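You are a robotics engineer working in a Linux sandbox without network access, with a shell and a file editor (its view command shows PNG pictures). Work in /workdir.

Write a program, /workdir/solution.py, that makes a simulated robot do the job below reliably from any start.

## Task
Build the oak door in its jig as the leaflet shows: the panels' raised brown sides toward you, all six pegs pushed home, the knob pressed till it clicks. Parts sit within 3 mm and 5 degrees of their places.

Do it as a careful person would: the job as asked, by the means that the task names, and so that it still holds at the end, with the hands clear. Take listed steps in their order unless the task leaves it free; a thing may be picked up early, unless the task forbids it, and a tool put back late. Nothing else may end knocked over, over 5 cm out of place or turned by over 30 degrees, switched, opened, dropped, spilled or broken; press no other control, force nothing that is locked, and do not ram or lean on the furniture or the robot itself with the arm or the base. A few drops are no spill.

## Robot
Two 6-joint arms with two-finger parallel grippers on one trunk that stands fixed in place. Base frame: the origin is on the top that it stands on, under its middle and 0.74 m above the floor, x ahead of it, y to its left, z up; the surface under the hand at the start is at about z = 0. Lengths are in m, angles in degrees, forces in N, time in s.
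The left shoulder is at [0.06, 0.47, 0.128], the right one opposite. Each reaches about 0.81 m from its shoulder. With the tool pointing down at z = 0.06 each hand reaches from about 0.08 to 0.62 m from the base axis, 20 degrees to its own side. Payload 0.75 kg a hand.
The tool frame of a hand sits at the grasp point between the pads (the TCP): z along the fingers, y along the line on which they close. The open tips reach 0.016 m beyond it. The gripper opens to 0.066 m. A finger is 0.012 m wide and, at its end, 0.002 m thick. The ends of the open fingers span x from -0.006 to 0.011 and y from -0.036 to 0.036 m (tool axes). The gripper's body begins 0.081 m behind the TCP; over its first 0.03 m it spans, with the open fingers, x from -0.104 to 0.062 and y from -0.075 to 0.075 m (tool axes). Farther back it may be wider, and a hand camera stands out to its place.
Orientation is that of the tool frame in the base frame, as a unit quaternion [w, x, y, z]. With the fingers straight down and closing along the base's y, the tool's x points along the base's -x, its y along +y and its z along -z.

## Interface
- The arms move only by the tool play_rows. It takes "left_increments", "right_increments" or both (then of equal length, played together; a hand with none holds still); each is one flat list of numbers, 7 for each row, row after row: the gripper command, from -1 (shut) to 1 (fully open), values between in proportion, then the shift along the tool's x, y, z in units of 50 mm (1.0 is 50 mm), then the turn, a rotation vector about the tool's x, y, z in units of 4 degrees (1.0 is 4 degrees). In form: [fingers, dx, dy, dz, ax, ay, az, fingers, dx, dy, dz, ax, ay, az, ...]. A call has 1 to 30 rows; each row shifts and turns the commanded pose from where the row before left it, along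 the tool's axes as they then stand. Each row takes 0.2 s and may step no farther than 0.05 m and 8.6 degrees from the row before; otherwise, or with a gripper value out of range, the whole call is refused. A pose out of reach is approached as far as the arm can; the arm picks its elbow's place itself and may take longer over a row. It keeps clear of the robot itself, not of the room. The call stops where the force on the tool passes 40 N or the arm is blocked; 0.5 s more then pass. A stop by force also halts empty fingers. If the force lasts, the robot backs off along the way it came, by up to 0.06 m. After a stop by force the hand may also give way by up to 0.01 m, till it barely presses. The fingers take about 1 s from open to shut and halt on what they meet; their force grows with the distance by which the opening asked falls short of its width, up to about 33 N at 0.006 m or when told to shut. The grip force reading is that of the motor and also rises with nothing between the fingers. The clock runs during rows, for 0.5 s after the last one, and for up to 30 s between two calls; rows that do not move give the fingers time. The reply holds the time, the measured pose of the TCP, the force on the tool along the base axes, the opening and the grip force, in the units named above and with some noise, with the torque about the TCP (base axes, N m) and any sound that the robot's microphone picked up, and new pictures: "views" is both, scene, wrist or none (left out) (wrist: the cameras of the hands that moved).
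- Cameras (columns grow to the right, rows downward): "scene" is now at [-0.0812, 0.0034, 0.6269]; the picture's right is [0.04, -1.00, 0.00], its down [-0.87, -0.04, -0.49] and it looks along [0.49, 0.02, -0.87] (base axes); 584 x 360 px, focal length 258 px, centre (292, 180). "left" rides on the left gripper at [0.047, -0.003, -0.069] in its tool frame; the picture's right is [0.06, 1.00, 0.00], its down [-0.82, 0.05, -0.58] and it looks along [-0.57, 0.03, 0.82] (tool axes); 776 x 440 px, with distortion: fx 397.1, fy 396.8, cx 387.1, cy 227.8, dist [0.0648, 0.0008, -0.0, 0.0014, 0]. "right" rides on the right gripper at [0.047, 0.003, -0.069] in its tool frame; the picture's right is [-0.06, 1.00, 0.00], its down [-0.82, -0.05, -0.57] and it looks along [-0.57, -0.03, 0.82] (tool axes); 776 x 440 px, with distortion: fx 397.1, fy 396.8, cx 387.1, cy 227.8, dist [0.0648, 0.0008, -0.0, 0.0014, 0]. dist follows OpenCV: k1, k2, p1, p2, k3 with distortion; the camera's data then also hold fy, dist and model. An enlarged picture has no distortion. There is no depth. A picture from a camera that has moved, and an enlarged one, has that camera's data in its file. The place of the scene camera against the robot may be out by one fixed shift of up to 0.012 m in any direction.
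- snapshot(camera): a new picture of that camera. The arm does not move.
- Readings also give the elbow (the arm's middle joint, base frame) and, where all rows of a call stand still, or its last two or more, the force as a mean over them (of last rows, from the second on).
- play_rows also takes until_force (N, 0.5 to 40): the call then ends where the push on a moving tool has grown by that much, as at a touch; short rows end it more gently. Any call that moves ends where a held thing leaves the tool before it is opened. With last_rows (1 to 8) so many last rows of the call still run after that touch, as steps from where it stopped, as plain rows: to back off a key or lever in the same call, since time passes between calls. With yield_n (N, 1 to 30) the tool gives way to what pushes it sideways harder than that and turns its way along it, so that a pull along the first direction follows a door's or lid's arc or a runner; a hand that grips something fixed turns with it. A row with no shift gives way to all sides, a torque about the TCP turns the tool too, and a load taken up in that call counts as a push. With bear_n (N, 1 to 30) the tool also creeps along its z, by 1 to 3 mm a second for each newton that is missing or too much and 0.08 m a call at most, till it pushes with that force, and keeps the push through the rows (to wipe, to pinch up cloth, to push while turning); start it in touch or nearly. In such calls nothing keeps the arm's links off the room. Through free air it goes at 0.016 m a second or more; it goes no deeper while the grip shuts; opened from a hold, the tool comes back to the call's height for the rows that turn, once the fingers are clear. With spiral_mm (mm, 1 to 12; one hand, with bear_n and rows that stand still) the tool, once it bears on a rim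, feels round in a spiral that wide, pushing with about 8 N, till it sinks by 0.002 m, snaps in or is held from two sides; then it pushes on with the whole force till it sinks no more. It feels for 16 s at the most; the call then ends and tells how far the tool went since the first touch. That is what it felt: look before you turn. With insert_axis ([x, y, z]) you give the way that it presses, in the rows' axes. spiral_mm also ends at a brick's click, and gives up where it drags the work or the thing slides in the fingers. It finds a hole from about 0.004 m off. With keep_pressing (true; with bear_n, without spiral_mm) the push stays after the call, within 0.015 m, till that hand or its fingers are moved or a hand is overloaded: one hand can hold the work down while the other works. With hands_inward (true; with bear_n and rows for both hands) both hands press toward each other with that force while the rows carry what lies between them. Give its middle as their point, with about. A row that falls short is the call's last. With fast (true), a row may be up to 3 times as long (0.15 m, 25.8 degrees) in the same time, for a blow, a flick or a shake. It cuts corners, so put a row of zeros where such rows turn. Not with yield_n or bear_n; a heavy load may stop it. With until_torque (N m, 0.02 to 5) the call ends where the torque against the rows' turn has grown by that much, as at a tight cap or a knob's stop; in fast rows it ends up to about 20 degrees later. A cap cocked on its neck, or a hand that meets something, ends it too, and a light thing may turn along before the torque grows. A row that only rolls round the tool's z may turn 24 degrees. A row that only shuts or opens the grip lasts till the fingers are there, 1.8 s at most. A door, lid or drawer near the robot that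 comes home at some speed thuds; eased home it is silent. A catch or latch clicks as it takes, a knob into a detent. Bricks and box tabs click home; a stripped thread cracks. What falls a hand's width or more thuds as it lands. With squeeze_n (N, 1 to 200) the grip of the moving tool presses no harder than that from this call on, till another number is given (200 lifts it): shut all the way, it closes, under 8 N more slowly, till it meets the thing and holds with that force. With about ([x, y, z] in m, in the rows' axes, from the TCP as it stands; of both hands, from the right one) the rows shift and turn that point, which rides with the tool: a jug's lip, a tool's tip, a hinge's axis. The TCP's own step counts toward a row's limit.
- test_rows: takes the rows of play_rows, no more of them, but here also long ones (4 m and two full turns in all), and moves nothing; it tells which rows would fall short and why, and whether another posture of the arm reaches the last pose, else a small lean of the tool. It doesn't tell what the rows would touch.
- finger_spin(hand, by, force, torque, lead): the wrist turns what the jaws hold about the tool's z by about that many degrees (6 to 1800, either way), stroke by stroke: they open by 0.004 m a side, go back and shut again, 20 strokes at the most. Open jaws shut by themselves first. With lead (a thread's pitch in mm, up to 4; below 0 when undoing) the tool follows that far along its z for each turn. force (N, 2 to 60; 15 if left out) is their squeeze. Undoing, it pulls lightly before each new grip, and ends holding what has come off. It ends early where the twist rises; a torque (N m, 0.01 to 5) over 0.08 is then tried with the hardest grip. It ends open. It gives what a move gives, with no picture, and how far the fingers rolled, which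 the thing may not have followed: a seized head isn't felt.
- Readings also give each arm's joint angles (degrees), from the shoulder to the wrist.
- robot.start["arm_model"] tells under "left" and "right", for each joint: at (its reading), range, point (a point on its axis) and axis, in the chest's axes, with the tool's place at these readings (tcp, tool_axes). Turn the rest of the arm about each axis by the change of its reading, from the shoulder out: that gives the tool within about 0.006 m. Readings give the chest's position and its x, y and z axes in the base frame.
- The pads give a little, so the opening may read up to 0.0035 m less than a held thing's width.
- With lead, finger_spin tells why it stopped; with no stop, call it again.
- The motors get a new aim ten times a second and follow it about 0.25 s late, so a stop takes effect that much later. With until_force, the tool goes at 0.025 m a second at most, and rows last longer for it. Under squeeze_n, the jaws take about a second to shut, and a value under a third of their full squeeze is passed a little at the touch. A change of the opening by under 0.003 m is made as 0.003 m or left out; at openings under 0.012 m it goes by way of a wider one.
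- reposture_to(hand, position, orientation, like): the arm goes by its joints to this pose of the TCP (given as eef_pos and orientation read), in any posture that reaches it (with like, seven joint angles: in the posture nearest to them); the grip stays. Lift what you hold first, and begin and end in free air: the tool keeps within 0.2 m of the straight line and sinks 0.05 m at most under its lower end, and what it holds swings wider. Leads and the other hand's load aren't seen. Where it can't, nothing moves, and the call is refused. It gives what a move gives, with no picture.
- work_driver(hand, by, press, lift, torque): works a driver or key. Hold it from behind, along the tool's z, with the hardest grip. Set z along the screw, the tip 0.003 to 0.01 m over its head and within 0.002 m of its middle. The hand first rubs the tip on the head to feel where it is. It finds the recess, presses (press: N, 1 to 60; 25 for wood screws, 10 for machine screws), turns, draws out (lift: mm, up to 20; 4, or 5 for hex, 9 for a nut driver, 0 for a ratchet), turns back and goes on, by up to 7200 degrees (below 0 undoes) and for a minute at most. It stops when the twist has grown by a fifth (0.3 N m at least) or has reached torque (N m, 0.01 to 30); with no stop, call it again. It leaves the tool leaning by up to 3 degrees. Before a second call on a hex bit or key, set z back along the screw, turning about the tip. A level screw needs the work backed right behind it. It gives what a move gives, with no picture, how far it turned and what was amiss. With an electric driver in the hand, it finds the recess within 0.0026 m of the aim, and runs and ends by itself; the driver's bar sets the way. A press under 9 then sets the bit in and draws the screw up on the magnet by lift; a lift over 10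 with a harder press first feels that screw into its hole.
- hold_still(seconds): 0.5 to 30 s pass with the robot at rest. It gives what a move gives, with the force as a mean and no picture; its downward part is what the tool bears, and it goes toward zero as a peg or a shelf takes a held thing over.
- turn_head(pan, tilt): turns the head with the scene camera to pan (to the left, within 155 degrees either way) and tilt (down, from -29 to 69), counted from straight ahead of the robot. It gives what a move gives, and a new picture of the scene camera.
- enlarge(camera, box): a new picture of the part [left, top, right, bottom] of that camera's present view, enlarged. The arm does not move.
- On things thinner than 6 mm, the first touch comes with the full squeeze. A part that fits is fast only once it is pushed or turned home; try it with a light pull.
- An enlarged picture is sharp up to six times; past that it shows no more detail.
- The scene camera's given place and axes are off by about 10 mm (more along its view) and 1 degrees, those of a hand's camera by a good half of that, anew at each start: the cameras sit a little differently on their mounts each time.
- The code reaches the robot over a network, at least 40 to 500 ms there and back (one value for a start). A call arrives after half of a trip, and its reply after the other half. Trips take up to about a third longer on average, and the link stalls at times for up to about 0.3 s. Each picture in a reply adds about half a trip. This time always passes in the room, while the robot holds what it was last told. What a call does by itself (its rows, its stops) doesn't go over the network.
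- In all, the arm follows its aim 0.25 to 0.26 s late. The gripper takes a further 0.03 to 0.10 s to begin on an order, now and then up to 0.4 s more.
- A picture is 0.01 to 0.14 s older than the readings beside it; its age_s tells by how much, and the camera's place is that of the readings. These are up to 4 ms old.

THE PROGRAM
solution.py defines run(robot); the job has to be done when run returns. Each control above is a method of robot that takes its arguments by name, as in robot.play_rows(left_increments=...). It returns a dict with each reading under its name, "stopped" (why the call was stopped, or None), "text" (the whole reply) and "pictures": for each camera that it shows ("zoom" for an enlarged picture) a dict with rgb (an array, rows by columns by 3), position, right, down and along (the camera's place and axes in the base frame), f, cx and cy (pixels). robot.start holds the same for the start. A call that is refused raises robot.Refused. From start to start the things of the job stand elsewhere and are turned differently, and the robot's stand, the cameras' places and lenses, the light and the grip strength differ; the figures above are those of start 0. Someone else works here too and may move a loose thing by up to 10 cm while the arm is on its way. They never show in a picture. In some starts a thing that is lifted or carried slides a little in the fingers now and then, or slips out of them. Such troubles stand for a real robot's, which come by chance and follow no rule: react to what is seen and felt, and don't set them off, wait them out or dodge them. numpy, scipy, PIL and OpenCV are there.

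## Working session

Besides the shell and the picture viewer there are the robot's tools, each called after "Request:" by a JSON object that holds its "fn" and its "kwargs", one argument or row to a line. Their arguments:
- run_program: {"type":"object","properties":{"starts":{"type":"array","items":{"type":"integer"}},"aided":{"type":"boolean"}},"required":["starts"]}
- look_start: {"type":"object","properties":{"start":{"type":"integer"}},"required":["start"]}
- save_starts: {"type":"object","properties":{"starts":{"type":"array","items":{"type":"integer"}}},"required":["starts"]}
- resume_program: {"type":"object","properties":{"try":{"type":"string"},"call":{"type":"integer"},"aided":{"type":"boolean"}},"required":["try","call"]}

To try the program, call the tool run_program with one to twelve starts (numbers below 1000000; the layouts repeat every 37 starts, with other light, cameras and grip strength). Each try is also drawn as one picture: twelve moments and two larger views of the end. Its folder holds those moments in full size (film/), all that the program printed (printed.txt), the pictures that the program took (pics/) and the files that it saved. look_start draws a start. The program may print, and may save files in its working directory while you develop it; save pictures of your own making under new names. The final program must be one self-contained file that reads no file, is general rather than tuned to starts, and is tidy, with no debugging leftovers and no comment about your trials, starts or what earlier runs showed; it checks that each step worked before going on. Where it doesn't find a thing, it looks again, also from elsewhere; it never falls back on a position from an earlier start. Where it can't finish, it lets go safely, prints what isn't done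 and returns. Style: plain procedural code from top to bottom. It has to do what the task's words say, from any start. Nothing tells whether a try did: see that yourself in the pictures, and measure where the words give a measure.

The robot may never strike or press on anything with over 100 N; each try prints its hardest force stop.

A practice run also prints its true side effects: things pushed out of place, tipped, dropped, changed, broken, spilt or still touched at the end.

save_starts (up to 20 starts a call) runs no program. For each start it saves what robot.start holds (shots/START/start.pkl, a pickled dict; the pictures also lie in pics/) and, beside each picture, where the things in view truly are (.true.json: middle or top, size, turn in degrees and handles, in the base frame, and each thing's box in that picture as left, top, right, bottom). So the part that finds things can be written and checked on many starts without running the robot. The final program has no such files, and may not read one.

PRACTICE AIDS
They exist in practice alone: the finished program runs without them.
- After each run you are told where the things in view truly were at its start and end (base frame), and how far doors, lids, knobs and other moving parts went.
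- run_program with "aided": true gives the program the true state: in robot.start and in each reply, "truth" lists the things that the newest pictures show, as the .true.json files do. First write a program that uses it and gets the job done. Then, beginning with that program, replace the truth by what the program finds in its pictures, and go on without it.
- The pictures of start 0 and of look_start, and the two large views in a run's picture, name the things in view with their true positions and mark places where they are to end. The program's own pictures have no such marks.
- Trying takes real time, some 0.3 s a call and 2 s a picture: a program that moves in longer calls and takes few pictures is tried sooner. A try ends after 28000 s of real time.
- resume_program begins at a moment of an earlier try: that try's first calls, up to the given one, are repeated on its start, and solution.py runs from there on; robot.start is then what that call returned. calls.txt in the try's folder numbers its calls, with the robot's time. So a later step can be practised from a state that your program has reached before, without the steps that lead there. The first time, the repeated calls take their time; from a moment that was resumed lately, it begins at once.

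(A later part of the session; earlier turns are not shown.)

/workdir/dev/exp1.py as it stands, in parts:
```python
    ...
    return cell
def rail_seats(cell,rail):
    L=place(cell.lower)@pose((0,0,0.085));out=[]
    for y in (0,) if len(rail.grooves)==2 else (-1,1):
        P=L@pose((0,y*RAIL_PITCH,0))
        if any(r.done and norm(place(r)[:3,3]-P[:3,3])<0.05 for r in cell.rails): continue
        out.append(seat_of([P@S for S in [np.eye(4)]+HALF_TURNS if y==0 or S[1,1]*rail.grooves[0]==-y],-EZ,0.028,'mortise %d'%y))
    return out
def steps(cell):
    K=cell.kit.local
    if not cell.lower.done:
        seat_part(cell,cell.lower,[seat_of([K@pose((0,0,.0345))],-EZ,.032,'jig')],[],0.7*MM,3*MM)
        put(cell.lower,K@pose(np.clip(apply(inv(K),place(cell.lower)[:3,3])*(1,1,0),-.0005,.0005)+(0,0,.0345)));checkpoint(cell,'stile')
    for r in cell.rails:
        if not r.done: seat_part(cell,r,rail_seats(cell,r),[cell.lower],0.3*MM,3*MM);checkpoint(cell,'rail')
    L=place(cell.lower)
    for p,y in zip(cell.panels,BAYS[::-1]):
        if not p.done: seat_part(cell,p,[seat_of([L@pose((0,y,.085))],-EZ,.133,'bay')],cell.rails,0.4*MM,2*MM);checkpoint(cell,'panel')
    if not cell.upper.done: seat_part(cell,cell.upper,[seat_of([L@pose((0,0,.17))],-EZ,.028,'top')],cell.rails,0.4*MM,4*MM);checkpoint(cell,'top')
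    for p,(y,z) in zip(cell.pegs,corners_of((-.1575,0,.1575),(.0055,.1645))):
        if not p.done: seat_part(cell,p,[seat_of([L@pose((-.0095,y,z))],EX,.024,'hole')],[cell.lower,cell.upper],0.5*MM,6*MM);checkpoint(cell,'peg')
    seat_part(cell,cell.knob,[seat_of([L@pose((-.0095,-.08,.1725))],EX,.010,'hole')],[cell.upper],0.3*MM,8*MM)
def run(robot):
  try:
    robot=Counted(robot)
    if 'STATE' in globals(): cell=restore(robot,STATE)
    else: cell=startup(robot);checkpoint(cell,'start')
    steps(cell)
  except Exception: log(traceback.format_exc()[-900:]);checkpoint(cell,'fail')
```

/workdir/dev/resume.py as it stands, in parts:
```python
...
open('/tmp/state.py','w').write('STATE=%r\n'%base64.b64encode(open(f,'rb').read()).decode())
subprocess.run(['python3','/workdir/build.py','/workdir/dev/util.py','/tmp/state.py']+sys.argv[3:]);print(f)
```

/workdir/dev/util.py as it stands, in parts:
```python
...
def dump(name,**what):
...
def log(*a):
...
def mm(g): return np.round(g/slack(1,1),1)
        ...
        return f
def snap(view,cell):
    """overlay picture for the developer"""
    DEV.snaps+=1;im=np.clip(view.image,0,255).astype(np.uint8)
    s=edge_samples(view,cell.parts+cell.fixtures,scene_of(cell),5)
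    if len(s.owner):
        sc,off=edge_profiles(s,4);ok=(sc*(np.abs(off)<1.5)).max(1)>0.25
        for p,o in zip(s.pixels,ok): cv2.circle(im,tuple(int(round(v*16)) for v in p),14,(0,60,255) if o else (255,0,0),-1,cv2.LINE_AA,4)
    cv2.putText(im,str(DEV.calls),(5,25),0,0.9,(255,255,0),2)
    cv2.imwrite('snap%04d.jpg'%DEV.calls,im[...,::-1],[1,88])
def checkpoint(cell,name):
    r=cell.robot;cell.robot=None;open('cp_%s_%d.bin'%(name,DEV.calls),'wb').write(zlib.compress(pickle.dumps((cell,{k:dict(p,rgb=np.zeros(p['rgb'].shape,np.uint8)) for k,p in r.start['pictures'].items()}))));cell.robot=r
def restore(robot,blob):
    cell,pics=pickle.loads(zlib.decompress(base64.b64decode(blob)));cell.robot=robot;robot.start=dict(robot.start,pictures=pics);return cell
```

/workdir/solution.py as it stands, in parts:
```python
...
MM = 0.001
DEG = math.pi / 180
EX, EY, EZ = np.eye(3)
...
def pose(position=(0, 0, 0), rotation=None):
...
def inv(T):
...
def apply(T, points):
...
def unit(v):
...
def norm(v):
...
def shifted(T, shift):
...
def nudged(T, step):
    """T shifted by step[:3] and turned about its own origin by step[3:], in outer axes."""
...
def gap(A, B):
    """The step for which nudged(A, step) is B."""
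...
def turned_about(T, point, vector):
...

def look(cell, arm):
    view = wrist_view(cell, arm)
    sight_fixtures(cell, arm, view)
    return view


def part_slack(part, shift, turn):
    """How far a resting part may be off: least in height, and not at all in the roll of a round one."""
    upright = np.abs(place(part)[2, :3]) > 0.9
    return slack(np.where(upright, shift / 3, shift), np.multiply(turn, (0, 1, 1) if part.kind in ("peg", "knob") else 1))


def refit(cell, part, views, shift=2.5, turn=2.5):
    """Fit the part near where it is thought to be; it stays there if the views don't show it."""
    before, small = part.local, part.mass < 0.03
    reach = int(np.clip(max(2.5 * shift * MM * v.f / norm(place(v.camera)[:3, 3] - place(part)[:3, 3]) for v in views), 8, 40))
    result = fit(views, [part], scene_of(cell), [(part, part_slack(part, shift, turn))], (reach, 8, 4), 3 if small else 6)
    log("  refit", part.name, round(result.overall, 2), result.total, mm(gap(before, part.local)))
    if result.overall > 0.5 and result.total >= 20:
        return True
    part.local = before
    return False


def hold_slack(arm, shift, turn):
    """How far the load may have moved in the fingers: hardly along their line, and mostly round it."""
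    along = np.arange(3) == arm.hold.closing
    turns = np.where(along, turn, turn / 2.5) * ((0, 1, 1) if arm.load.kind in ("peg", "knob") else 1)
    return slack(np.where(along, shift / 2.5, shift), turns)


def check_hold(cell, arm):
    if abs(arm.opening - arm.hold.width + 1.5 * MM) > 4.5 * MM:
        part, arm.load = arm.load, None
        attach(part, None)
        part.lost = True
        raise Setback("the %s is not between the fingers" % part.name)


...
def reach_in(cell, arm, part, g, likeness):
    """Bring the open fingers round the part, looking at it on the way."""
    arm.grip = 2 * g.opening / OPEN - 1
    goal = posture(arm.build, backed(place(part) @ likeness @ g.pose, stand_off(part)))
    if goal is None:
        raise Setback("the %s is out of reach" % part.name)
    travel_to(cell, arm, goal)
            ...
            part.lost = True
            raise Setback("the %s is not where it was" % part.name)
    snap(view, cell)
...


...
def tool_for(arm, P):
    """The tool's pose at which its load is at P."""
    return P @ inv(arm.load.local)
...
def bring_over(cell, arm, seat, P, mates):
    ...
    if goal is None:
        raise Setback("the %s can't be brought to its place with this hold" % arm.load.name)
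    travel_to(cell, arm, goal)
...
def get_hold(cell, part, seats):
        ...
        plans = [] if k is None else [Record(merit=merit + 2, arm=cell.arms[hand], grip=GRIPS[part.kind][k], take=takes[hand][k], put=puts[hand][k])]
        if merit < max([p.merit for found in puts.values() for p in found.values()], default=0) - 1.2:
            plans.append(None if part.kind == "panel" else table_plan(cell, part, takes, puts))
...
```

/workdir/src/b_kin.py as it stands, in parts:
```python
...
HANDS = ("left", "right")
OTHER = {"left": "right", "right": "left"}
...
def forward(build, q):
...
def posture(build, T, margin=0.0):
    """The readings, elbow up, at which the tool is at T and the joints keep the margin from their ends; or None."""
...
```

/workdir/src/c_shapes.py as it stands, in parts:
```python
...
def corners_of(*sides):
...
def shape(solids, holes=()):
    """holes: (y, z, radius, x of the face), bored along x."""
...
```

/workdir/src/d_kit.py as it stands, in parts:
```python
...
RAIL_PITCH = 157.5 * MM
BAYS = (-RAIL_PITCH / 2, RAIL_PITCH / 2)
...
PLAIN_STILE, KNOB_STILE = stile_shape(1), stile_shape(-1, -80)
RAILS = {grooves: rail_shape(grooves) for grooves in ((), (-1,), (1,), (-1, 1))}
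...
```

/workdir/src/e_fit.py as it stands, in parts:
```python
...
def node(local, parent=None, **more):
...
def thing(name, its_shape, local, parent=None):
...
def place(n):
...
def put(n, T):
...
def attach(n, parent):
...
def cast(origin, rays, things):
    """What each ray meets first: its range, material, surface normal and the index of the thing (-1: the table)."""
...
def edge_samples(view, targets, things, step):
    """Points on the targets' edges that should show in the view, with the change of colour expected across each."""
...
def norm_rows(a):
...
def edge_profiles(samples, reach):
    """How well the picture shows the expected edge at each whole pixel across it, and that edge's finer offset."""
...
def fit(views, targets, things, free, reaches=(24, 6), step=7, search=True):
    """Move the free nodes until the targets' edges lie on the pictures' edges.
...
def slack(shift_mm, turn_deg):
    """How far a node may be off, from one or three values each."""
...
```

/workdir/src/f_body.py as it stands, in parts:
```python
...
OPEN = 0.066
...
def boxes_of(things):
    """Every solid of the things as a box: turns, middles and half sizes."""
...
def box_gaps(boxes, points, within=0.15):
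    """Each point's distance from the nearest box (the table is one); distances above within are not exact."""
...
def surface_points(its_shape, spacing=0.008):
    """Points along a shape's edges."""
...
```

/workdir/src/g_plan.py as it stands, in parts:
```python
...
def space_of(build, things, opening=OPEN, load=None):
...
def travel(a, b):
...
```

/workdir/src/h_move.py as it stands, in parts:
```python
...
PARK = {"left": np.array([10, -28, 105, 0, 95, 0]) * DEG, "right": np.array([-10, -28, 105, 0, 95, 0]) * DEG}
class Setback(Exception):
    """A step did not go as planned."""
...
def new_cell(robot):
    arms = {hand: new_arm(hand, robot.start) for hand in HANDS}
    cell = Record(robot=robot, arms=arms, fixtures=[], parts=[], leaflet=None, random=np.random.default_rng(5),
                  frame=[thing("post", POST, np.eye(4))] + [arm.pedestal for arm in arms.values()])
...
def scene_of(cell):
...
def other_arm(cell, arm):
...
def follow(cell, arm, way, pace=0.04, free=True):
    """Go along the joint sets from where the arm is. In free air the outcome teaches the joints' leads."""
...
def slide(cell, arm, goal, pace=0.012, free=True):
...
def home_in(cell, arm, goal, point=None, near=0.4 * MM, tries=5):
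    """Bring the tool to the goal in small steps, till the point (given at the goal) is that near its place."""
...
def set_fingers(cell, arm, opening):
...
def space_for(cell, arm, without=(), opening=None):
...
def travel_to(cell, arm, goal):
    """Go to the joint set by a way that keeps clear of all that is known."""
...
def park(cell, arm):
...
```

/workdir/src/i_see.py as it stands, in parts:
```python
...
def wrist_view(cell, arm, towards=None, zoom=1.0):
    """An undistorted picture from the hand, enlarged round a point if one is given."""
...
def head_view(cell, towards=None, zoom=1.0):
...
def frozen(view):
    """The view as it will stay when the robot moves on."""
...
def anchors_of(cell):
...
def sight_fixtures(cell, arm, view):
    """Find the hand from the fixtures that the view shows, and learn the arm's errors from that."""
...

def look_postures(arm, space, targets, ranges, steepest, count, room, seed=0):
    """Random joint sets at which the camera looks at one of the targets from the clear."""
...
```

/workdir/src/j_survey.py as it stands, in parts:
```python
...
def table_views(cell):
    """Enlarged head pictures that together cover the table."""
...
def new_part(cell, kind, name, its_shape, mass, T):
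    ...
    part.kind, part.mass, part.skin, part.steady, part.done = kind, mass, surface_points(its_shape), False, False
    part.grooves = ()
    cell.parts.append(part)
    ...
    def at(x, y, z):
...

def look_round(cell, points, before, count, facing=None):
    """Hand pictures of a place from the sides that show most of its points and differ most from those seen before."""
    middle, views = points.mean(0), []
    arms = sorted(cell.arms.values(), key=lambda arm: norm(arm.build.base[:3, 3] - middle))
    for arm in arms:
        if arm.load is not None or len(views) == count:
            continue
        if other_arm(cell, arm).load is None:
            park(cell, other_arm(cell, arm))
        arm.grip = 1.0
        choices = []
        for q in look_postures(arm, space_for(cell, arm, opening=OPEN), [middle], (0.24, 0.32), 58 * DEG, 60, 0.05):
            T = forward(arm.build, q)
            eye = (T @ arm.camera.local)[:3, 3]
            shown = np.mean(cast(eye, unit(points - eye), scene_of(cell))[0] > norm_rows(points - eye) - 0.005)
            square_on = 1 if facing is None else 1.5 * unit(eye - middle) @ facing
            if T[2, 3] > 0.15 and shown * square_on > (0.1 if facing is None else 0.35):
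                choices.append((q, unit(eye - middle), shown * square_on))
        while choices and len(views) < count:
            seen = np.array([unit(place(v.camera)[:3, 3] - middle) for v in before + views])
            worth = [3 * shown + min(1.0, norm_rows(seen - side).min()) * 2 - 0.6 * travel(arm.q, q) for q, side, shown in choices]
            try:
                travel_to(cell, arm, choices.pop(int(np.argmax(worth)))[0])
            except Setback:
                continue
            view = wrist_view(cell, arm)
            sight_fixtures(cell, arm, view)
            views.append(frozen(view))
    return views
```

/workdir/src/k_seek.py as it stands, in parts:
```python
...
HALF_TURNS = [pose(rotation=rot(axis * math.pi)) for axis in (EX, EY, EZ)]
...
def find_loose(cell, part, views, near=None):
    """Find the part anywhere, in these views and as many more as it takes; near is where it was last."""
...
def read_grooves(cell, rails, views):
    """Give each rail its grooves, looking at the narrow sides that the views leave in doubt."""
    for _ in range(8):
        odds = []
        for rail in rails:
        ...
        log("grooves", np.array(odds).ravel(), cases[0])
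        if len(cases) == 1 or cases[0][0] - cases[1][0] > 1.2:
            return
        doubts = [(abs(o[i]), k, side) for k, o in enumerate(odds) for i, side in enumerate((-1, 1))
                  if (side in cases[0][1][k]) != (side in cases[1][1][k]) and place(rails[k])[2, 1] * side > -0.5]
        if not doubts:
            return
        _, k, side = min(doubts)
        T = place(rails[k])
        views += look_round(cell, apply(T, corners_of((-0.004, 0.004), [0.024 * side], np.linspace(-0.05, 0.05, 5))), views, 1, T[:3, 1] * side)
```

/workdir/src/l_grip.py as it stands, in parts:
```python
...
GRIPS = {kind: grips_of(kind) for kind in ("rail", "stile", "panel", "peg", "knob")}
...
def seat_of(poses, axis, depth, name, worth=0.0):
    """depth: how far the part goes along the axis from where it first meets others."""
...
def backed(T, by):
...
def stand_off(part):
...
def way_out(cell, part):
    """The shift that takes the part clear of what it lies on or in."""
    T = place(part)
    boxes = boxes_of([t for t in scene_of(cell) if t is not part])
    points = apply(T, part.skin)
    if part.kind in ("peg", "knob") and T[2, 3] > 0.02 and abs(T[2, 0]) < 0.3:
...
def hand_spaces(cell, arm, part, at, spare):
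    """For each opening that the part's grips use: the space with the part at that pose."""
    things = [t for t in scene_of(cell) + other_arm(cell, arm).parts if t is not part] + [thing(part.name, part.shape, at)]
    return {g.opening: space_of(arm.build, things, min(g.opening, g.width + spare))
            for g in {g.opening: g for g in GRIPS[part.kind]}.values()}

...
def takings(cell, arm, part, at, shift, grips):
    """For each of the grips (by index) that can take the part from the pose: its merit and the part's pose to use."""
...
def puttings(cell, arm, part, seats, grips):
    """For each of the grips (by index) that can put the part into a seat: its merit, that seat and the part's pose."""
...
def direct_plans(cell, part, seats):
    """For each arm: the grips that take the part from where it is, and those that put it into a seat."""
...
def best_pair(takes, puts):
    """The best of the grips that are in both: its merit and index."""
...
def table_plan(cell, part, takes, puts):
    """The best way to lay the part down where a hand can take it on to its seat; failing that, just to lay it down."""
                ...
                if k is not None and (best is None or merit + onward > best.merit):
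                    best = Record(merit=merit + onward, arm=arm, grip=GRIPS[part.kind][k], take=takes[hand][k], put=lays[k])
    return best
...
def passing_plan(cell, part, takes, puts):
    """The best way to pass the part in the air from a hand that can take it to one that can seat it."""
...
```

```bash
cd /workdir && python3 - <<'E'
s=open('src/l_grip.py').read()
s=s.replace("GRIPS[part.kind]","part.grips")
s=s.replace("""    return {g.opening: space_of(arm.build, things, min(g.opening, g.width + spare))""","""    things += [t for t in cell.ghosts if norm(place(t)[:3, 3] - at[:3, 3]) > 0.01]
    return {g.opening: space_of(arm.build, things, min(g.opening, g.width + spare))""")
s=s.replace("""    every, shift = range(len(part.grips)), way_out(cell, part)
    takes = {hand: takings(cell, arm, part, place(part), shift, every) for hand, arm in cell.arms.items()}
    puts = {hand: puttings(cell, arm, part, seats, every) for hand, arm in cell.arms.items()}
    return takes, puts
""","""    part.grips, holder = list(GRIPS[part.kind]), holder_of(cell, part)
    if holder:
        part.grips.append(Record(**{**vars(holder.hold), "pose": inv(part.local), "worth": 0.0}))
        takes = {holder.hand: {len(part.grips) - 1: Record(merit=1.0, likeness=np.eye(4))}, OTHER[holder.hand]: {}}
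    else:
        shift = way_out(cell, part)
        takes = {hand: takings(cell, arm, part, place(part), shift, range(len(part.grips))) for hand, arm in cell.arms.items()}
    return takes, {hand: puttings(cell, arm, part, seats, range(len(part.grips))) for hand, arm in cell.arms.items()}


def holder_of(cell, part):
    return next((arm for arm in cell.arms.values() if arm.load is part), None)
""")
s=s.replace("""    boxes = boxes_of([t for t in scene_of(cell) if t is not part])
    seats = []""","""    boxes = boxes_of([t for t in scene_of(cell) + cell.ghosts if t is not part])
    seats = []""")
s=s.replace("things = [t for t in scene_of(cell) + other_arm(cell, arm).parts if t is not part] + [thing(part.name, part.shape, at)]",
"""other = other_arm(cell, arm)
    things = [t for t in scene_of(cell) + (other.parts if travel(other.q, PARK[other.hand]) < 0.05 else []) if t is not part]
    things.append(thing(part.name, part.shape, at))""")
open('src/l_grip.py','w').write(s)
s=open('src/h_move.py').read()
s=s.replace("fixtures=[], parts=[], leaflet=None,","fixtures=[], parts=[], ghosts=[], leaflet=None,")
open('src/h_move.py','w').write(s)
s=open('src/j_survey.py').read()
s=s.replace("    part.grooves = ()","    part.grooves, part.lost = (), False")
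a=s.index("def look_round(")
s=s[:a]+'''def look_round(cell, points, before, count, facing=None):
    """Hand pictures of a place from the sides that show most of its points and differ most from those seen before.

    With facing, they are close-ups of a face that is turned that way."""
    middle, views = points.mean(0), []
    ranges, room, lowest = ((0.24, 0.32), 0.05, 0.15) if facing is None else ((0.15, 0.3), 0.025, 0.07)
    for arm in sorted(cell.arms.values(), key=lambda arm: norm(arm.build.base[:3, 3] - middle)):
        if arm.load is not None or len(views) == count:
            continue
        if other_arm(cell, arm).load is None:
            park(cell, other_arm(cell, arm))
        arm.grip, choices = 1.0, []
        for q in look_postures(arm, space_for(cell, arm, opening=OPEN), [middle], ranges, 62 * DEG, 90, room, len(before)):
            T = forward(arm.build, q)
            eye = (T @ arm.camera.local)[:3, 3]
            shown = np.mean(cast(eye, unit(points - eye), scene_of(cell))[0] > norm_rows(points - eye) - 0.005)
            shown *= 1 if facing is None else 2 * unit(eye - middle) @ facing
            if T[2, 3] > lowest and shown > (0.1 if facing is None else 0.35):
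                choices.append((q, unit(eye - middle), shown))
        while choices and len(views) < count:
            seen = np.array([unit(place(v.camera)[:3, 3] - middle) for v in before + views])
            worth = [3 * shown + min(1.0, norm_rows(seen - side).min()) * 2 - 0.6 * travel(arm.q, q) for q, side, shown in choices]
            try:
                travel_to(cell, arm, choices.pop(int(np.argmax(worth)))[0])
            except Setback:
                continue
            view = look(cell, arm)
            views.append(frozen(view if facing is None else wrist_view(cell, arm, middle, 2.0)))
    return views
'''
open('src/j_survey.py','w').write(s)
s=open('src/i_see.py').read()
s=s.replace("def look_postures(",'''def look(cell, arm):
    view = wrist_view(cell, arm)
    sight_fixtures(cell, arm, view)
    return view


def head_look(cell, towards, zoom):
    """An enlarged head picture, set right on the fixtures and seated parts that it shows."""
    view = head_view(cell, towards, zoom)
    view.camera = node(place(cell.head))
    if fit([view], anchors_of(cell), scene_of(cell), [(view.camera, slack(0.5, 0.06))], (5, 4), 7).overall < 0.4:
        view.camera = node(place(cell.head))
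    return view


def look_postures(''')
open('src/i_see.py','w').write(s)
s=open('src/k_seek.py').read()
s=s.replace('''    for _ in range(8):
        odds = []''','''    tried = []
    for _ in range(9):
        odds = []''')
s=s.replace('''        doubts = [(abs(o[i]), k, side) for k, o in enumerate(odds) for i, side in enumerate((-1, 1))
                  if (side in cases[0][1][k]) != (side in cases[1][1][k]) and place(rails[k])[2, 1] * side > -0.5]
        if not doubts:
            return
        _, k, side = min(doubts)
        T = place(rails[k])
        views += look_round(cell, apply(T, corners_of((-0.004, 0.004), [0.024 * side], np.linspace(-0.05, 0.05, 5))), views, 1, T[:3, 1] * side)
''','''        doubts = [(tried.count((k, side)) + abs(o[i]), k, side) for k, o in enumerate(odds) for i, side in enumerate((-1, 1))
                  if any((side in cases[0][1][k]) != (side in case[k]) for merit, case in cases if merit > cases[0][0] - 1.2)
                  and place(rails[k])[2, 1] * side > -0.5 and tried.count((k, side)) < 2]
        if not doubts:
            break
        _, k, side = min(doubts)
        tried.append((k, side))
        T = place(rails[k])
        for view in look_round(cell, apply(T, corners_of((-0.004, 0.004), [0.024 * side], np.linspace(-0.05, 0.05, 5))), views, 1, T[:3, 1] * side):
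            fit([view], [rails[k]], scene_of(cell), [(view.camera, slack(1, 0.2))], (14, 4))
            views.append(view)
    return False
''').replace('''cases[1][0] > 1.2:
            return
''','''cases[1][0] > 1.2:
            return True
''')
open('src/k_seek.py','w').write(s)
E
cat > src/m_take.py <<'E'


# ---------------------------------------------------------------- taking a part and carrying it

def is_round(part):
    return part.kind in ("peg", "knob")


def fit_part(cell, part, views, spread, least=0.5):
    """Fit the part near where it is thought to be; it stays there if the views don't show it."""
    before, size = part.local, norm(part.shape.high - part.shape.low)
    spread = spread * ((1, 1, 1, 0, 1, 1) if is_round(part) else 1)
    swing = spread[:3].max() + spread[3:].max() * min(size, 0.12) / 4
    reach = int(np.clip(max(2 * swing * v.f / norm(place(v.camera)[:3, 3] - place(part)[:3, 3]) for v in views), 8, 70))
    result = fit(views, [part], scene_of(cell), [(part, spread)], (reach, 20, 8, 4) if reach > 36 else (reach, 8, 4), 3 if is_round(part) else 6)
    log("  fit", part.name, round(result.overall, 2), result.total, mm(gap(before, part.local)), "sd", mm(np.sqrt(np.diag(result.covariance))))
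    if result.overall > least and result.total >= 20:
        return result.overall
    part.local = before
    return 0.0


def refit(cell, part, views, shift, turn):
    """Fit a resting part, which is least likely to be off in height."""
    return fit_part(cell, part, views, slack(np.where(np.abs(place(part)[2, :3]) > 0.9, shift / 3, shift), turn))


def hold_slack(arm, shift, turn):
    """How far the load may have moved in the fingers: hardly along their line, and mostly round it."""
    along = np.arange(3) == arm.hold.closing
    return slack(np.where(along, min(shift / 2.5, 0.8), shift), np.where(along, turn, min(turn / 2.5, 1.6)))


def unload(arm, lost):
    part, arm.load = arm.load, None
    if part.parent is arm.tool:
        attach(part, None)
        part.lost = lost


def check_hold(arm):
    if arm.load and abs(arm.opening - arm.hold.width + 1.0 * MM) > 4.5 * MM:
        name = arm.load.name
        unload(arm, True)
        raise Setback("the %s is not between the fingers" % name)


def sight_load(cell, arm, mates=None, shift=2.0, turn=4.0):
    """Find the load in the hand; with mates, as it lies against them and the fixtures round them."""
    check_hold(arm)
    part, views = arm.load, [look(cell, arm)]
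    if not is_round(part):
        views.append(head_look(cell, place(part)[:3, 3] - 0.04 * EZ, 2.0 if part.kind == "stile" else 3.0))
    before = part.local
    share = fit_part(cell, part, views, hold_slack(arm, shift, turn), 0.4)
    if share < 0.6:
        first, part.local = part.local, before
        if fit_part(cell, part, views, hold_slack(arm, 7, 14), share + 0.08 if share else 0.45):
            share = fit_part(cell, part, views, hold_slack(arm, 2, 4), 0.4)
        else:
            part.local = first
    if share and mates is not None:
        W = arm.wrist.local
        fit(views, [part] + mates + cell.fixtures, scene_of(cell), [(arm.wrist, slack(0.6, 0.15)), (part, hold_slack(arm, 0.8, 1.5))], (5, 4), 5)
        T = place(part)
        log("  wrist", mm(gap(W, arm.wrist.local)))
        arm.wrist.local = W
        put(part, T)
    snap(views, cell)
    return share


def shut_on(cell, arm, part, g):
    set_fingers(cell, arm, 0)
    log("  shut", arm.opening / MM)
    T = inv(place(arm.tool)) @ place(part)
    line = T[:3, g.closing] * np.sign(T[1, g.closing])
    middle = apply(T, g.middle)
    T = shifted(turned_about(T, middle, np.cross(line, EY)), -middle[1] * EY)
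    arm.load, arm.hold, part.parent, part.local, part.steady = part, g, arm.tool, T, False
    check_hold(arm)


def reach_in(cell, arm, part, g, likeness):
    """Bring the open fingers round the part, looking at it on the way."""
    arm.grip = 2 * g.opening / OPEN - 1
    goal = posture(arm.build, backed(place(part) @ likeness @ g.pose, stand_off(part)))
    if goal is None:
        raise Setback("the %s is out of reach" % part.name)
    travel_to(cell, arm, goal)
    for back in (stand_off(part), 0.02, 0):
        if back < stand_off(part):
            T = backed(place(part) @ likeness @ g.pose, back)
            slide(cell, arm, T, free=back > 0)
            home_in(cell, arm, T, near=1.5 * MM, tries=2)
        view = look(cell, arm)
        if not refit(cell, part, [view], *((2.5, 2.5) if back == stand_off(part) else (1.0, 1.0))):
            snap([view], cell)
            part.lost = holder_of(cell, part) is None
            slide(cell, arm, backed(place(arm.tool), stand_off(part) - back), free=False)
            raise Setback("the %s is not where it was" % part.name)
    snap([view], cell)
    log("  at grip", mm(gap(place(arm.tool), place(part) @ likeness @ g.pose)))


def take(cell, arm, part, g, likeness):
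    reach_in(cell, arm, part, g, likeness)
    put(part, place(part) @ likeness)
    shift = way_out(cell, part)
    shut_on(cell, arm, part, g)
    slide(cell, arm, shifted(place(arm.tool), shift), 0.008, free=False)
    sight_load(cell, arm)


def tool_for(arm, P):
    """The tool's pose at which its load is at P."""
    return P @ inv(arm.load.local)


def carry_to(cell, arm, P, mates=None):
    goal = posture(arm.build, tool_for(arm, P))
    if goal is None:
        raise Setback("the %s can't be brought to its place with this hold" % arm.load.name)
    travel_to(cell, arm, goal)
    if not sight_load(cell, arm, mates):
        raise Setback("the %s can't be made out in the hand" % arm.load.name)


def let_go(cell, arm):
    """Open the fingers a little and draw them back."""
    back = stand_off(arm.load) * 0.7
    set_fingers(cell, arm, min(arm.hold.opening, arm.hold.width + 0.01))
    unload(arm, False)
    slide(cell, arm, backed(place(arm.tool), back), free=False)


def lay_down(cell, arm, P):
    part = arm.load
    carry_to(cell, arm, shifted(P, 0.025 * EZ))
    slide(cell, arm, tool_for(arm, shifted(P, 0.004 * EZ)), 0.008)
    slide(cell, arm, tool_for(arm, shifted(P, -0.001 * EZ)), 0.003, free=False)
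    let_go(cell, arm)
    put(part, P)
    view = look(cell, arm)
    part.lost = not refit(cell, part, [view], 3, 5)
    snap([view], cell)


def pass_on(cell, giver, plan):
    part, taker = giver.load, other_arm(cell, giver)
    carry_to(cell, giver, plan.meeting)
    reach_in(cell, taker, part, plan.second, np.eye(4))
    shut_on(cell, taker, part, plan.second)
    set_fingers(cell, giver, giver.hold.opening)
    giver.load = None
    slide(cell, giver, backed(place(giver.tool), stand_off(part)), free=False)
    park(cell, giver)
    sight_load(cell, taker)


def best_plan(cell, part, seats, relay=False):
    """The best way to get the part toward a seat: straight there, or by way of the table or the other hand."""
    takes, puts = direct_plans(cell, part, seats)
    (merit, k), hand = max(((best_pair(takes[hand], puts[hand]), hand) for hand in HANDS), key=lambda pair: pair[0][0])
    plans = []
    if k is not None and not relay:
        plans.append(Record(merit=merit + 2, arm=cell.arms[hand], grip=part.grips[k], take=takes[hand][k], put=puts[hand][k], meeting=None))
    if relay or merit < max([p.merit for found in puts.values() for p in found.values()], default=0) - 1.2:
        plans.append(None if part.kind == "panel" else table_plan(cell, part, takes, puts))
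        plans.append(passing_plan(cell, part, takes, puts) if part.kind in ("panel", "stile") else None)
    return max((p for p in plans if p), key=lambda p: p.merit, default=None)


def carry_out(cell, part, plan):
    """Gives the arm that then holds the part, if it is not laid down."""
    log("PLAN", part.name, plan.arm.hand, plan.put.seat.name, plan.meeting is not None, plan.merit, "grip", plan.grip.closing, plan.grip.middle / MM, "tool z", (plan.put.pose @ plan.grip.pose)[:3, 2])
    if plan.arm.load is not part:
        take(cell, plan.arm, part, plan.grip, plan.take.likeness)
    if plan.meeting is not None:
        pass_on(cell, plan.arm, plan)
    elif plan.put.seat.name == "table":
        lay_down(cell, plan.arm, plan.put.pose)
    return holder_of(cell, part)


def park_free_arms(cell):
    for arm in cell.arms.values():
        if arm.load is None:
            park(cell, arm)
E
cat > src/n_seat.py <<'E'


# ---------------------------------------------------------------- putting a part into its seat

def nose_of(part, P, axis):
    """The middle of the part's leading end."""
    return P[:3, 3] + axis * (part.skin @ P[:3, :3].T @ axis).max()


def way_left(part, seat, P):
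    return float((P[:3, 3] - place(part)[:3, 3]) @ seat.axis)


def line_up(cell, arm, seat, P, left, mates):
    """Bring the load onto the line into its seat, that far from home."""
    start = shifted(P, -seat.axis * left)
    slide(cell, arm, tool_for(arm, start), 0.008, free=left > seat.depth)
    sight_load(cell, arm, mates, 1.0, 2.0)
    if left > seat.depth:
        home_in(cell, arm, tool_for(arm, start), nose_of(arm.load, start, seat.axis), 0.6 * MM, 3)
    log(" lined up", mm(gap(start, place(arm.load))))


def sink(cell, arm, seat, P):
    """Step the load toward home till it is there or hardly gains any more. Gives the way that is left."""
    part = arm.load
    while True:
        left = way_left(part, seat, P)
        step = min(0.004 if seat.depth - left < 0.014 else 0.012 if part.kind == "panel" else 0.006, left + 0.002)
        slide(cell, arm, tool_for(arm, shifted(P, seat.axis * (step - left))), 0.006, free=False)
        check_hold(arm)
        gain = left - way_left(part, seat, P)
        log(" sink", (left - gain) / MM, mm(gap(P, place(part))), "F", arm.force)
        if gain < 0.3 * step or left - gain < 0.5 * MM:
            return left - gain


def seated_fit(cell, arm, part, seat, P):
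    """Look how a part that is let go lies in its seat. Gives the way that it has left to go, or None."""
    views = [look(cell, arm), head_look(cell, P[:3, 3], 2.0 if part.kind == "stile" else 6.0 if is_round(part) else 3.0)]
    along = np.abs(seat.axis @ P[:3, :3]) > 0.9
    best, released = (0.0, None), place(part)
    for T in [P] + ([released, nudged(P, gap(P, released) / 2)] if way_left(part, seat, P) > 3 * MM else []):
        put(part, T)
        share = fit_part(cell, part, views, slack(np.where(along, 2.5, 0.8), 1.2))
        if share > best[0]:
            best = share, place(part)
    put(part, released if best[1] is None else best[1])
    snap(views, cell)
    log(" seated", best[0], mm(gap(P, place(part))))
    return None if best[1] is None else float(((apply(P, part.skin) - apply(place(part), part.skin)) @ seat.axis).max())


def ease_home(cell, arm, seat, P, mates):
    """Lower a part that slides home; where it binds, loosen the fingers so that its own weight sets it right."""
    part, g = arm.load, arm.hold
    left = seat.depth + 2.5 * MM
    for aside in (0, 0, 1.5, -1.5, 0, 3, -3, 0):
        line_up(cell, arm, seat, shifted(P, P[:3, 0] * aside * MM * (left > seat.depth)), left, mates)
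        left = sink(cell, arm, seat, shifted(P, P[:3, 0] * aside * MM * (left > seat.depth)))
        if left > 1.5 * MM:
            sight_load(cell, arm, mates, 1.5, 3.0)
            left = way_left(part, seat, P)
        off = nose_of(part, place(part), seat.axis) - nose_of(part, shifted(P, -seat.axis * left), seat.axis)
        log(" stopped", left / MM, off / MM)
        if left > min(seat.depth - 5 * MM, 0.03) or (left > 10 * MM and norm(off) > 1.8 * MM):
            left = seat.depth + 2.5 * MM if left > seat.depth - 0.012 else left + 0.008
            continue
        set_fingers(cell, arm, g.width + 0.003)
        unload(arm, False)
        left = seated_fit(cell, arm, part, seat, P)
        if left is None or left < 1.8 * MM:
            arm.load = part
            return let_go(cell, arm)
        shut_on(cell, arm, part, g)
        left = min(left + 0.005, seat.depth - 0.006)
    slide(cell, arm, tool_for(arm, shifted(P, -seat.axis * (seat.depth + 0.012))), 0.008, free=False)
    raise Setback("the %s won't go home" % part.name)


def push_home(cell, arm, seat, P, mates):
    """Push a peg or the knob into its hole."""
    part = arm.load
    for up, aside in ((0, 0), (0, 0), (1, 0), (-1, 0), (0, 1), (0, -1)):
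        aim = shifted(P, (0, aside * 1.5 * MM, up * 1.5 * MM))
        line_up(cell, arm, seat, aim, seat.depth + 2.5 * MM, mates)
        left = sink(cell, arm, seat, aim)
        if left < seat.depth - 4 * MM:
            for more in (6, 9, 12, 15):
                slide(cell, arm, tool_for(arm, shifted(P, seat.axis * (more * MM - way_left(part, seat, P)))), 0.006, free=False)
                log(" push", more, mm(gap(P, place(part))), "F", arm.force)
            follow(cell, arm, [arm.q], free=False)
            sight_load(cell, arm, mates, 1.5, 3.0)
            log(" pushed", mm(gap(P, place(part))))
            return let_go(cell, arm)
    raise Setback("the %s won't enter its hole" % part.name)


def seat_part(cell, part, seats, mates):
    for _ in range(4):
        park_free_arms(cell)
        if part.lost:
            raise Setback("the %s has moved" % part.name)
        plan = best_plan(cell, part, seats)
        if plan is None:
            break
        arm = carry_out(cell, part, plan)
        if arm:
            seat, P = plan.put.seat, plan.put.pose
            carry_to(cell, arm, shifted(P, -seat.axis * (seat.depth + 0.012)), mates)
            (push_home if is_round(part) else ease_home)(cell, arm, seat, P, mates)
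            left = seated_fit(cell, arm, part, seat, P)
            if left is None or left > 2.5 * MM:
                part.lost = left is None
                raise Setback("the %s is not home" % part.name)
            part.done = part.steady = True
            return
    raise Setback("no hand can bring the %s to its place" % part.name)
E
cat > src/o_door.py <<'E'


# ---------------------------------------------------------------- the door

def lower_pose(cell):
    """Where the plain stile is, or is to be."""
    return place(cell.lower) if cell.lower.done else place(cell.jig) @ pose((0, 0, 0.0345))


def door_axes(cell):
    """The plain stile's middle with the jig's axes."""
    return pose(lower_pose(cell)[:3, 3], place(cell.jig)[:3, :3])


def free_seats(parts, seats):
    return [seat for seat in seats if not any(p.done and norm(place(p)[:3, 3] - seat.poses[0][:3, 3]) < 0.02 for p in parts)]


def seats_for(cell, part):
    """The seats that are open to the part, and the parts that it is to meet there."""
    D = door_axes(cell)
    if part is cell.lower:
        return [seat_of([D, D @ HALF_TURNS[2]], -EZ, 0.032, "jig")], []
    if part.kind == "rail":
        seats = [seat_of([D @ pose((0, end * RAIL_PITCH, 0.085)) @ S for S in [np.eye(4)] + HALF_TURNS
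                          if end == 0 or S[1, 1] * part.grooves[0] == -end], -EZ, 0.028, "mortise")
                 for end in ((0,) if len(part.grooves) == 2 else (-1, 1))]
        return free_seats(cell.rails, seats), [cell.lower]
    if part.kind == "panel":
        return free_seats(cell.panels, [seat_of([D @ pose((0, y, 0.085))], -EZ, 0.133, "bay") for y in BAYS[::-1]])[:1], cell.rails
    if part is cell.upper:
        return [seat_of([D @ pose((0, 0, 0.17))], -EZ, 0.028, "top")], cell.rails + cell.panels
    U = pose(place(cell.upper)[:3, 3], D[:3, :3])
    if part.kind == "peg":
        seats = [seat_of([T @ pose((-0.0095, end * RAIL_PITCH, z))], EX, 0.024, "hole") for T, z in ((D, 0.0055), (U, -0.0055)) for end in (-1, 0, 1)]
        return free_seats(cell.pegs, seats), [cell.lower, cell.upper] + cell.rails
    return [seat_of([U @ pose((-0.0095, -0.08, 0.0025))], EX, 0.010, "hole")], [cell.upper] + cell.rails


def lies_on(upper, lower):
    """Whether lifting the lower part would meet the upper one."""
    boxes, points = boxes_of([upper]), apply(place(lower), surface_points(lower.shape, 0.004))
    boxes.middles[0, 2] = -2
    return min(box_gaps(boxes, points + h * EZ, 0.02).min() for h in (0.006, 0.012, 0.02, 0.03)) < -1.5 * MM


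def clear_the_way(cell):
    """Lay aside, topmost first, each rail that is in the way or would be out of reach once the others stand."""
    D = door_axes(cell)
    ghosts = [thing("", PLAIN_STILE, D)] + [thing("", RAILS[()], D @ pose((0, end * RAIL_PITCH, 0.085))) for end in (-1, 0, 1)]
    settled = []
    for _ in range(9):
        loose = [r for r in cell.rails if not r.done and all(r is not s for s in settled)]
        if not loose:
            return
        park_free_arms(cell)
        loose.sort(key=lambda r: (r is not cell.arms["left"].load and r is not cell.arms["right"].load,
                                  any(lies_on(other, r) for other in loose if other is not r), -place(r)[2, 3]))
        for rail in loose:
            seats = seats_for(cell, rail)[0]
            near = [box_gaps(boxes_of([t]), apply(place(rail), rail.skin) + 0 * EZ) for t in ()]
            aside = place(rail)[2, 3] > 0.0125 or (not cell.lower.done and lies_on(rail, cell.lower))
            cell.ghosts = ghosts
            plan = None if aside else best_plan(cell, rail, seats)
            if plan and plan.put.seat.name != "table":
                settled.append(rail)
                break
            cell.ghosts = []
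            takes = direct_plans(cell, rail, [])[0]
            cell.ghosts = ghosts
            plan = table_plan(cell, rail, takes, direct_plans(cell, rail, seats)[1])
            cell.ghosts = []
            if plan:
                carry_out(cell, rail, plan)
                if rail.lost:
                    raise Setback("the %s has moved" % rail.name)
                break
        cell.ghosts = []


def recover(cell):
    """After a setback: free the hands of what they don't hold, and find again whatever has moved."""
    for arm in cell.arms.values():
        try:
            if arm.load:
                set_fingers(cell, arm, 0)
                check_hold(arm)
        except Setback:
            pass
        if arm.load is None and arm.opening < 0.01:
            set_fingers(cell, arm, 0.025)
    lost = [(part, place(part)[:3, 3]) for part in cell.parts if part.lost]
    for part, _ in lost:
        put(part, pose((0, 0, -1)))
        part.done = part.steady = False
    if lost:
        park_free_arms(cell)
        views = [frozen(v) for v in table_views(cell)]
    for part, near in lost:
        if not find_loose(cell, part, views, near):
            raise Setback("the %s is nowhere to be seen" % part.name)
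        part.lost = False
        if part.kind == "rail":
            read_grooves(cell, [part], views)


def next_part(cell):
    held = [arm.load for arm in cell.arms.values() if arm.load]
    for group in ([cell.lower], cell.rails, cell.panels, [cell.upper], cell.pegs, [cell.knob]):
        waiting = [part for part in group if not part.done]
        if waiting:
            return next((part for part in waiting if any(part is h for h in held)), waiting[0])
    return None
E
sed -i '/near = \[box_gaps(boxes_of(\[t\])/d' src/o_door.py
python3 - <<'E'
s=open('/workdir/src/l_grip.py').read()
s=s.replace("take=takes[hand][k], put=lays[k])","take=takes[hand][k], put=lays[k], meeting=None)")
open('/workdir/src/l_grip.py','w').write(s)
s=open('/workdir/src/m_take.py').read()
s=s.replace("def best_plan(cell, part, seats, relay=False):","def best_plan(cell, part, seats):").replace("if k is not None and not relay:","if k is not None:").replace("if relay or merit <","if merit <")
open('/workdir/src/m_take.py','w').write(s)
s=open('/workdir/dev/util.py').read()
a=s.index("def snap(");b=s.index("def checkpoint")
s=s[:a]+'''def snap(views,cell):
    """overlay picture for the developer"""
    ims=[]
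    for view in views:
        im=np.clip(view.image,0,255).astype(np.uint8)
        s=edge_samples(view,cell.parts+cell.fixtures,scene_of(cell),5)
        if len(s.owner):
            sc,off=edge_profiles(s,4);ok=(sc*(np.abs(off)<1.5)).max(1)>0.25
            for p,o in zip(s.pixels,ok): cv2.circle(im,tuple(int(round(v*16)) for v in p),14,(0,60,255) if o else (255,0,0),-1,cv2.LINE_AA,4)
        cv2.putText(im,str(DEV.calls),(5,25),0,0.9,(255,255,0),2)
        ims.append(cv2.resize(im,(776,440)))
    for k,im in enumerate(ims): cv2.imwrite('snap%04d.jpg'%(DEV.calls-len(ims)+1+k),im[...,::-1],[1,88])
MOVES=[]
_play=play
def play(cell,arm,commands):
    q0=arm.q;_play(cell,arm,commands);r=DEV.last
    MOVES.append((DEV.calls,arm.hand,q0,arm.q,np.array(commands),np.r_[r[arm.hand+'_ft_force'],r[arm.hand+'_moment']],arm.load.mass if arm.load else 0,dict(arm.lead)))
'''+s[b:]
s=s.replace("def checkpoint(cell,name):\n","def checkpoint(cell,name):\n    pickle.dump(MOVES,open('moves.pkl','wb'))\n")
open('/workdir/dev/util.py','w').write(s)
s=open('/workdir/dev/exp1.py').read()
s=s[:s.index("def rail_seats")]+'''def steps(cell):
    fails=0
    while next_part(cell) and fails<4:
        try:
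            if fails: recover(cell)
            part=next_part(cell)
            if part is cell.lower: clear_the_way(cell)
            seat_part(cell,part,*seats_for(cell,part));checkpoint(cell,part.name.replace(' ',''));fails=0
        except Setback as s: log('SETBACK',s);fails+=1
    park_free_arms(cell)
'''+s[s.index("def run("):]
s=s.replace("    steps(cell)\n  except","    steps(cell);checkpoint(cell,'end')\n  except")
open('/workdir/dev/exp1.py','w').write(s)
E
python3 build.py dev/util.py dev/exp1.py && ./py 560 dev/mock1.py 16 | head -1; grep "PLAN\|SETB\|Error\|line \|no way" /tmp/m/log.txt | cut -c1-130 | head -30
```

```text
16 441 1277 293
54/131 PLAN rail 1 right table False 3.17 grip 1 [0 0 0] tool z [-0 -0 -1]
76/167 PLAN rail 2 right table False 3.06 grip 1 [0 0 0] tool z [0.47 -0.16 -0.87]
103/215 PLAN plain stile left jig False 3.25 grip 0 [0 0 5] tool z [-0 -0.5 -0.87]
142/271 PLAN rail 1 left mortise False 4.34 grip 1 [0 0 45] tool z [0.87 -0 -0.5]
179/325 PLAN rail 2 right mortise False 3.84 grip 1 [0 0 0] tool z [1 -0 0]
221/384 PLAN rail 3 left mortise False 4.02 grip 1 [0 0 45] tool z [0.87 -0 -0.5]
255/434 PLAN panel 1 right bay True 0.98 grip 0 [-1.5 0 35] tool z [0 0.9 -0.44]
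314/525 PLAN panel 2 right bay False 2.31 grip 0 [-1.5 -27 35] tool z [0 0.64 -0.77]
365/598 PLAN knob stile left top False 3.25 grip 0 [0 0 5] tool z [0 -0 -1]
404/648 PLAN peg 1 left hole False 2.55 grip 1 [-10 0 0] tool z [0.29 -0 -0.96]
439/702 SETBACK the peg 1 is not home
514/888 SETBACK the peg 1 is nowhere to be seen
588/1080 SETBACK the peg 1 is nowhere to be seen
662/1272 SETBACK the peg 1 is nowhere to be seen
```

```bash
cd /workdir && ls && wc -l src/*.py dev/util.py dev/exp1.py
```

```text
build.py
dev
lib.py
old
pics
py
runs
shots
solution.py
src
start0
tab.py
v
    74 src/a_geom.py
   107 src/b_kin.py
    74 src/c_shapes.py
   102 src/d_kit.py
   246 src/e_fit.py
    86 src/f_body.py
   115 src/g_plan.py
   212 src/h_move.py
   204 src/i_see.py
   115 src/j_survey.py
   263 src/k_seek.py
   267 src/l_grip.py
   189 src/m_take.py
   118 src/n_seat.py
   112 src/o_door.py
    52 dev/util.py
    31 dev/exp1.py
  2367 total
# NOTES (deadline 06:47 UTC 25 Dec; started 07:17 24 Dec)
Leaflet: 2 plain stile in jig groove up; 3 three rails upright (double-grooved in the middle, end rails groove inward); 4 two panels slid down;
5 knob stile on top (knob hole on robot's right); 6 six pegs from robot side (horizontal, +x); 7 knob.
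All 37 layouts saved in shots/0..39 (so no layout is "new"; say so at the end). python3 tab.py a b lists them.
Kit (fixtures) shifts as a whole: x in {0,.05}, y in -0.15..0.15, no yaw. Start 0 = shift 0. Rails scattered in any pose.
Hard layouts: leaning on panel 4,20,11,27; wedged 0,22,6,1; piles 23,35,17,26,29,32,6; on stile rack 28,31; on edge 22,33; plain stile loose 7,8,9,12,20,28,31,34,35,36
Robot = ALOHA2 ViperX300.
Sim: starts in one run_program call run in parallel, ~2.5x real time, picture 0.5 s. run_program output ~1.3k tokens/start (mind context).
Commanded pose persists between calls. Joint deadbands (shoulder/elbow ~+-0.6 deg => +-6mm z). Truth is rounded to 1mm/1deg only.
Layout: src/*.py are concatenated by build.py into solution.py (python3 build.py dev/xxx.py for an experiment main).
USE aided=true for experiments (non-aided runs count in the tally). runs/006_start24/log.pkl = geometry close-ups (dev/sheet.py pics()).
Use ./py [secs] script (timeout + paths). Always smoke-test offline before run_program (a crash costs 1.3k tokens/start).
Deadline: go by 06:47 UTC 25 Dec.
```

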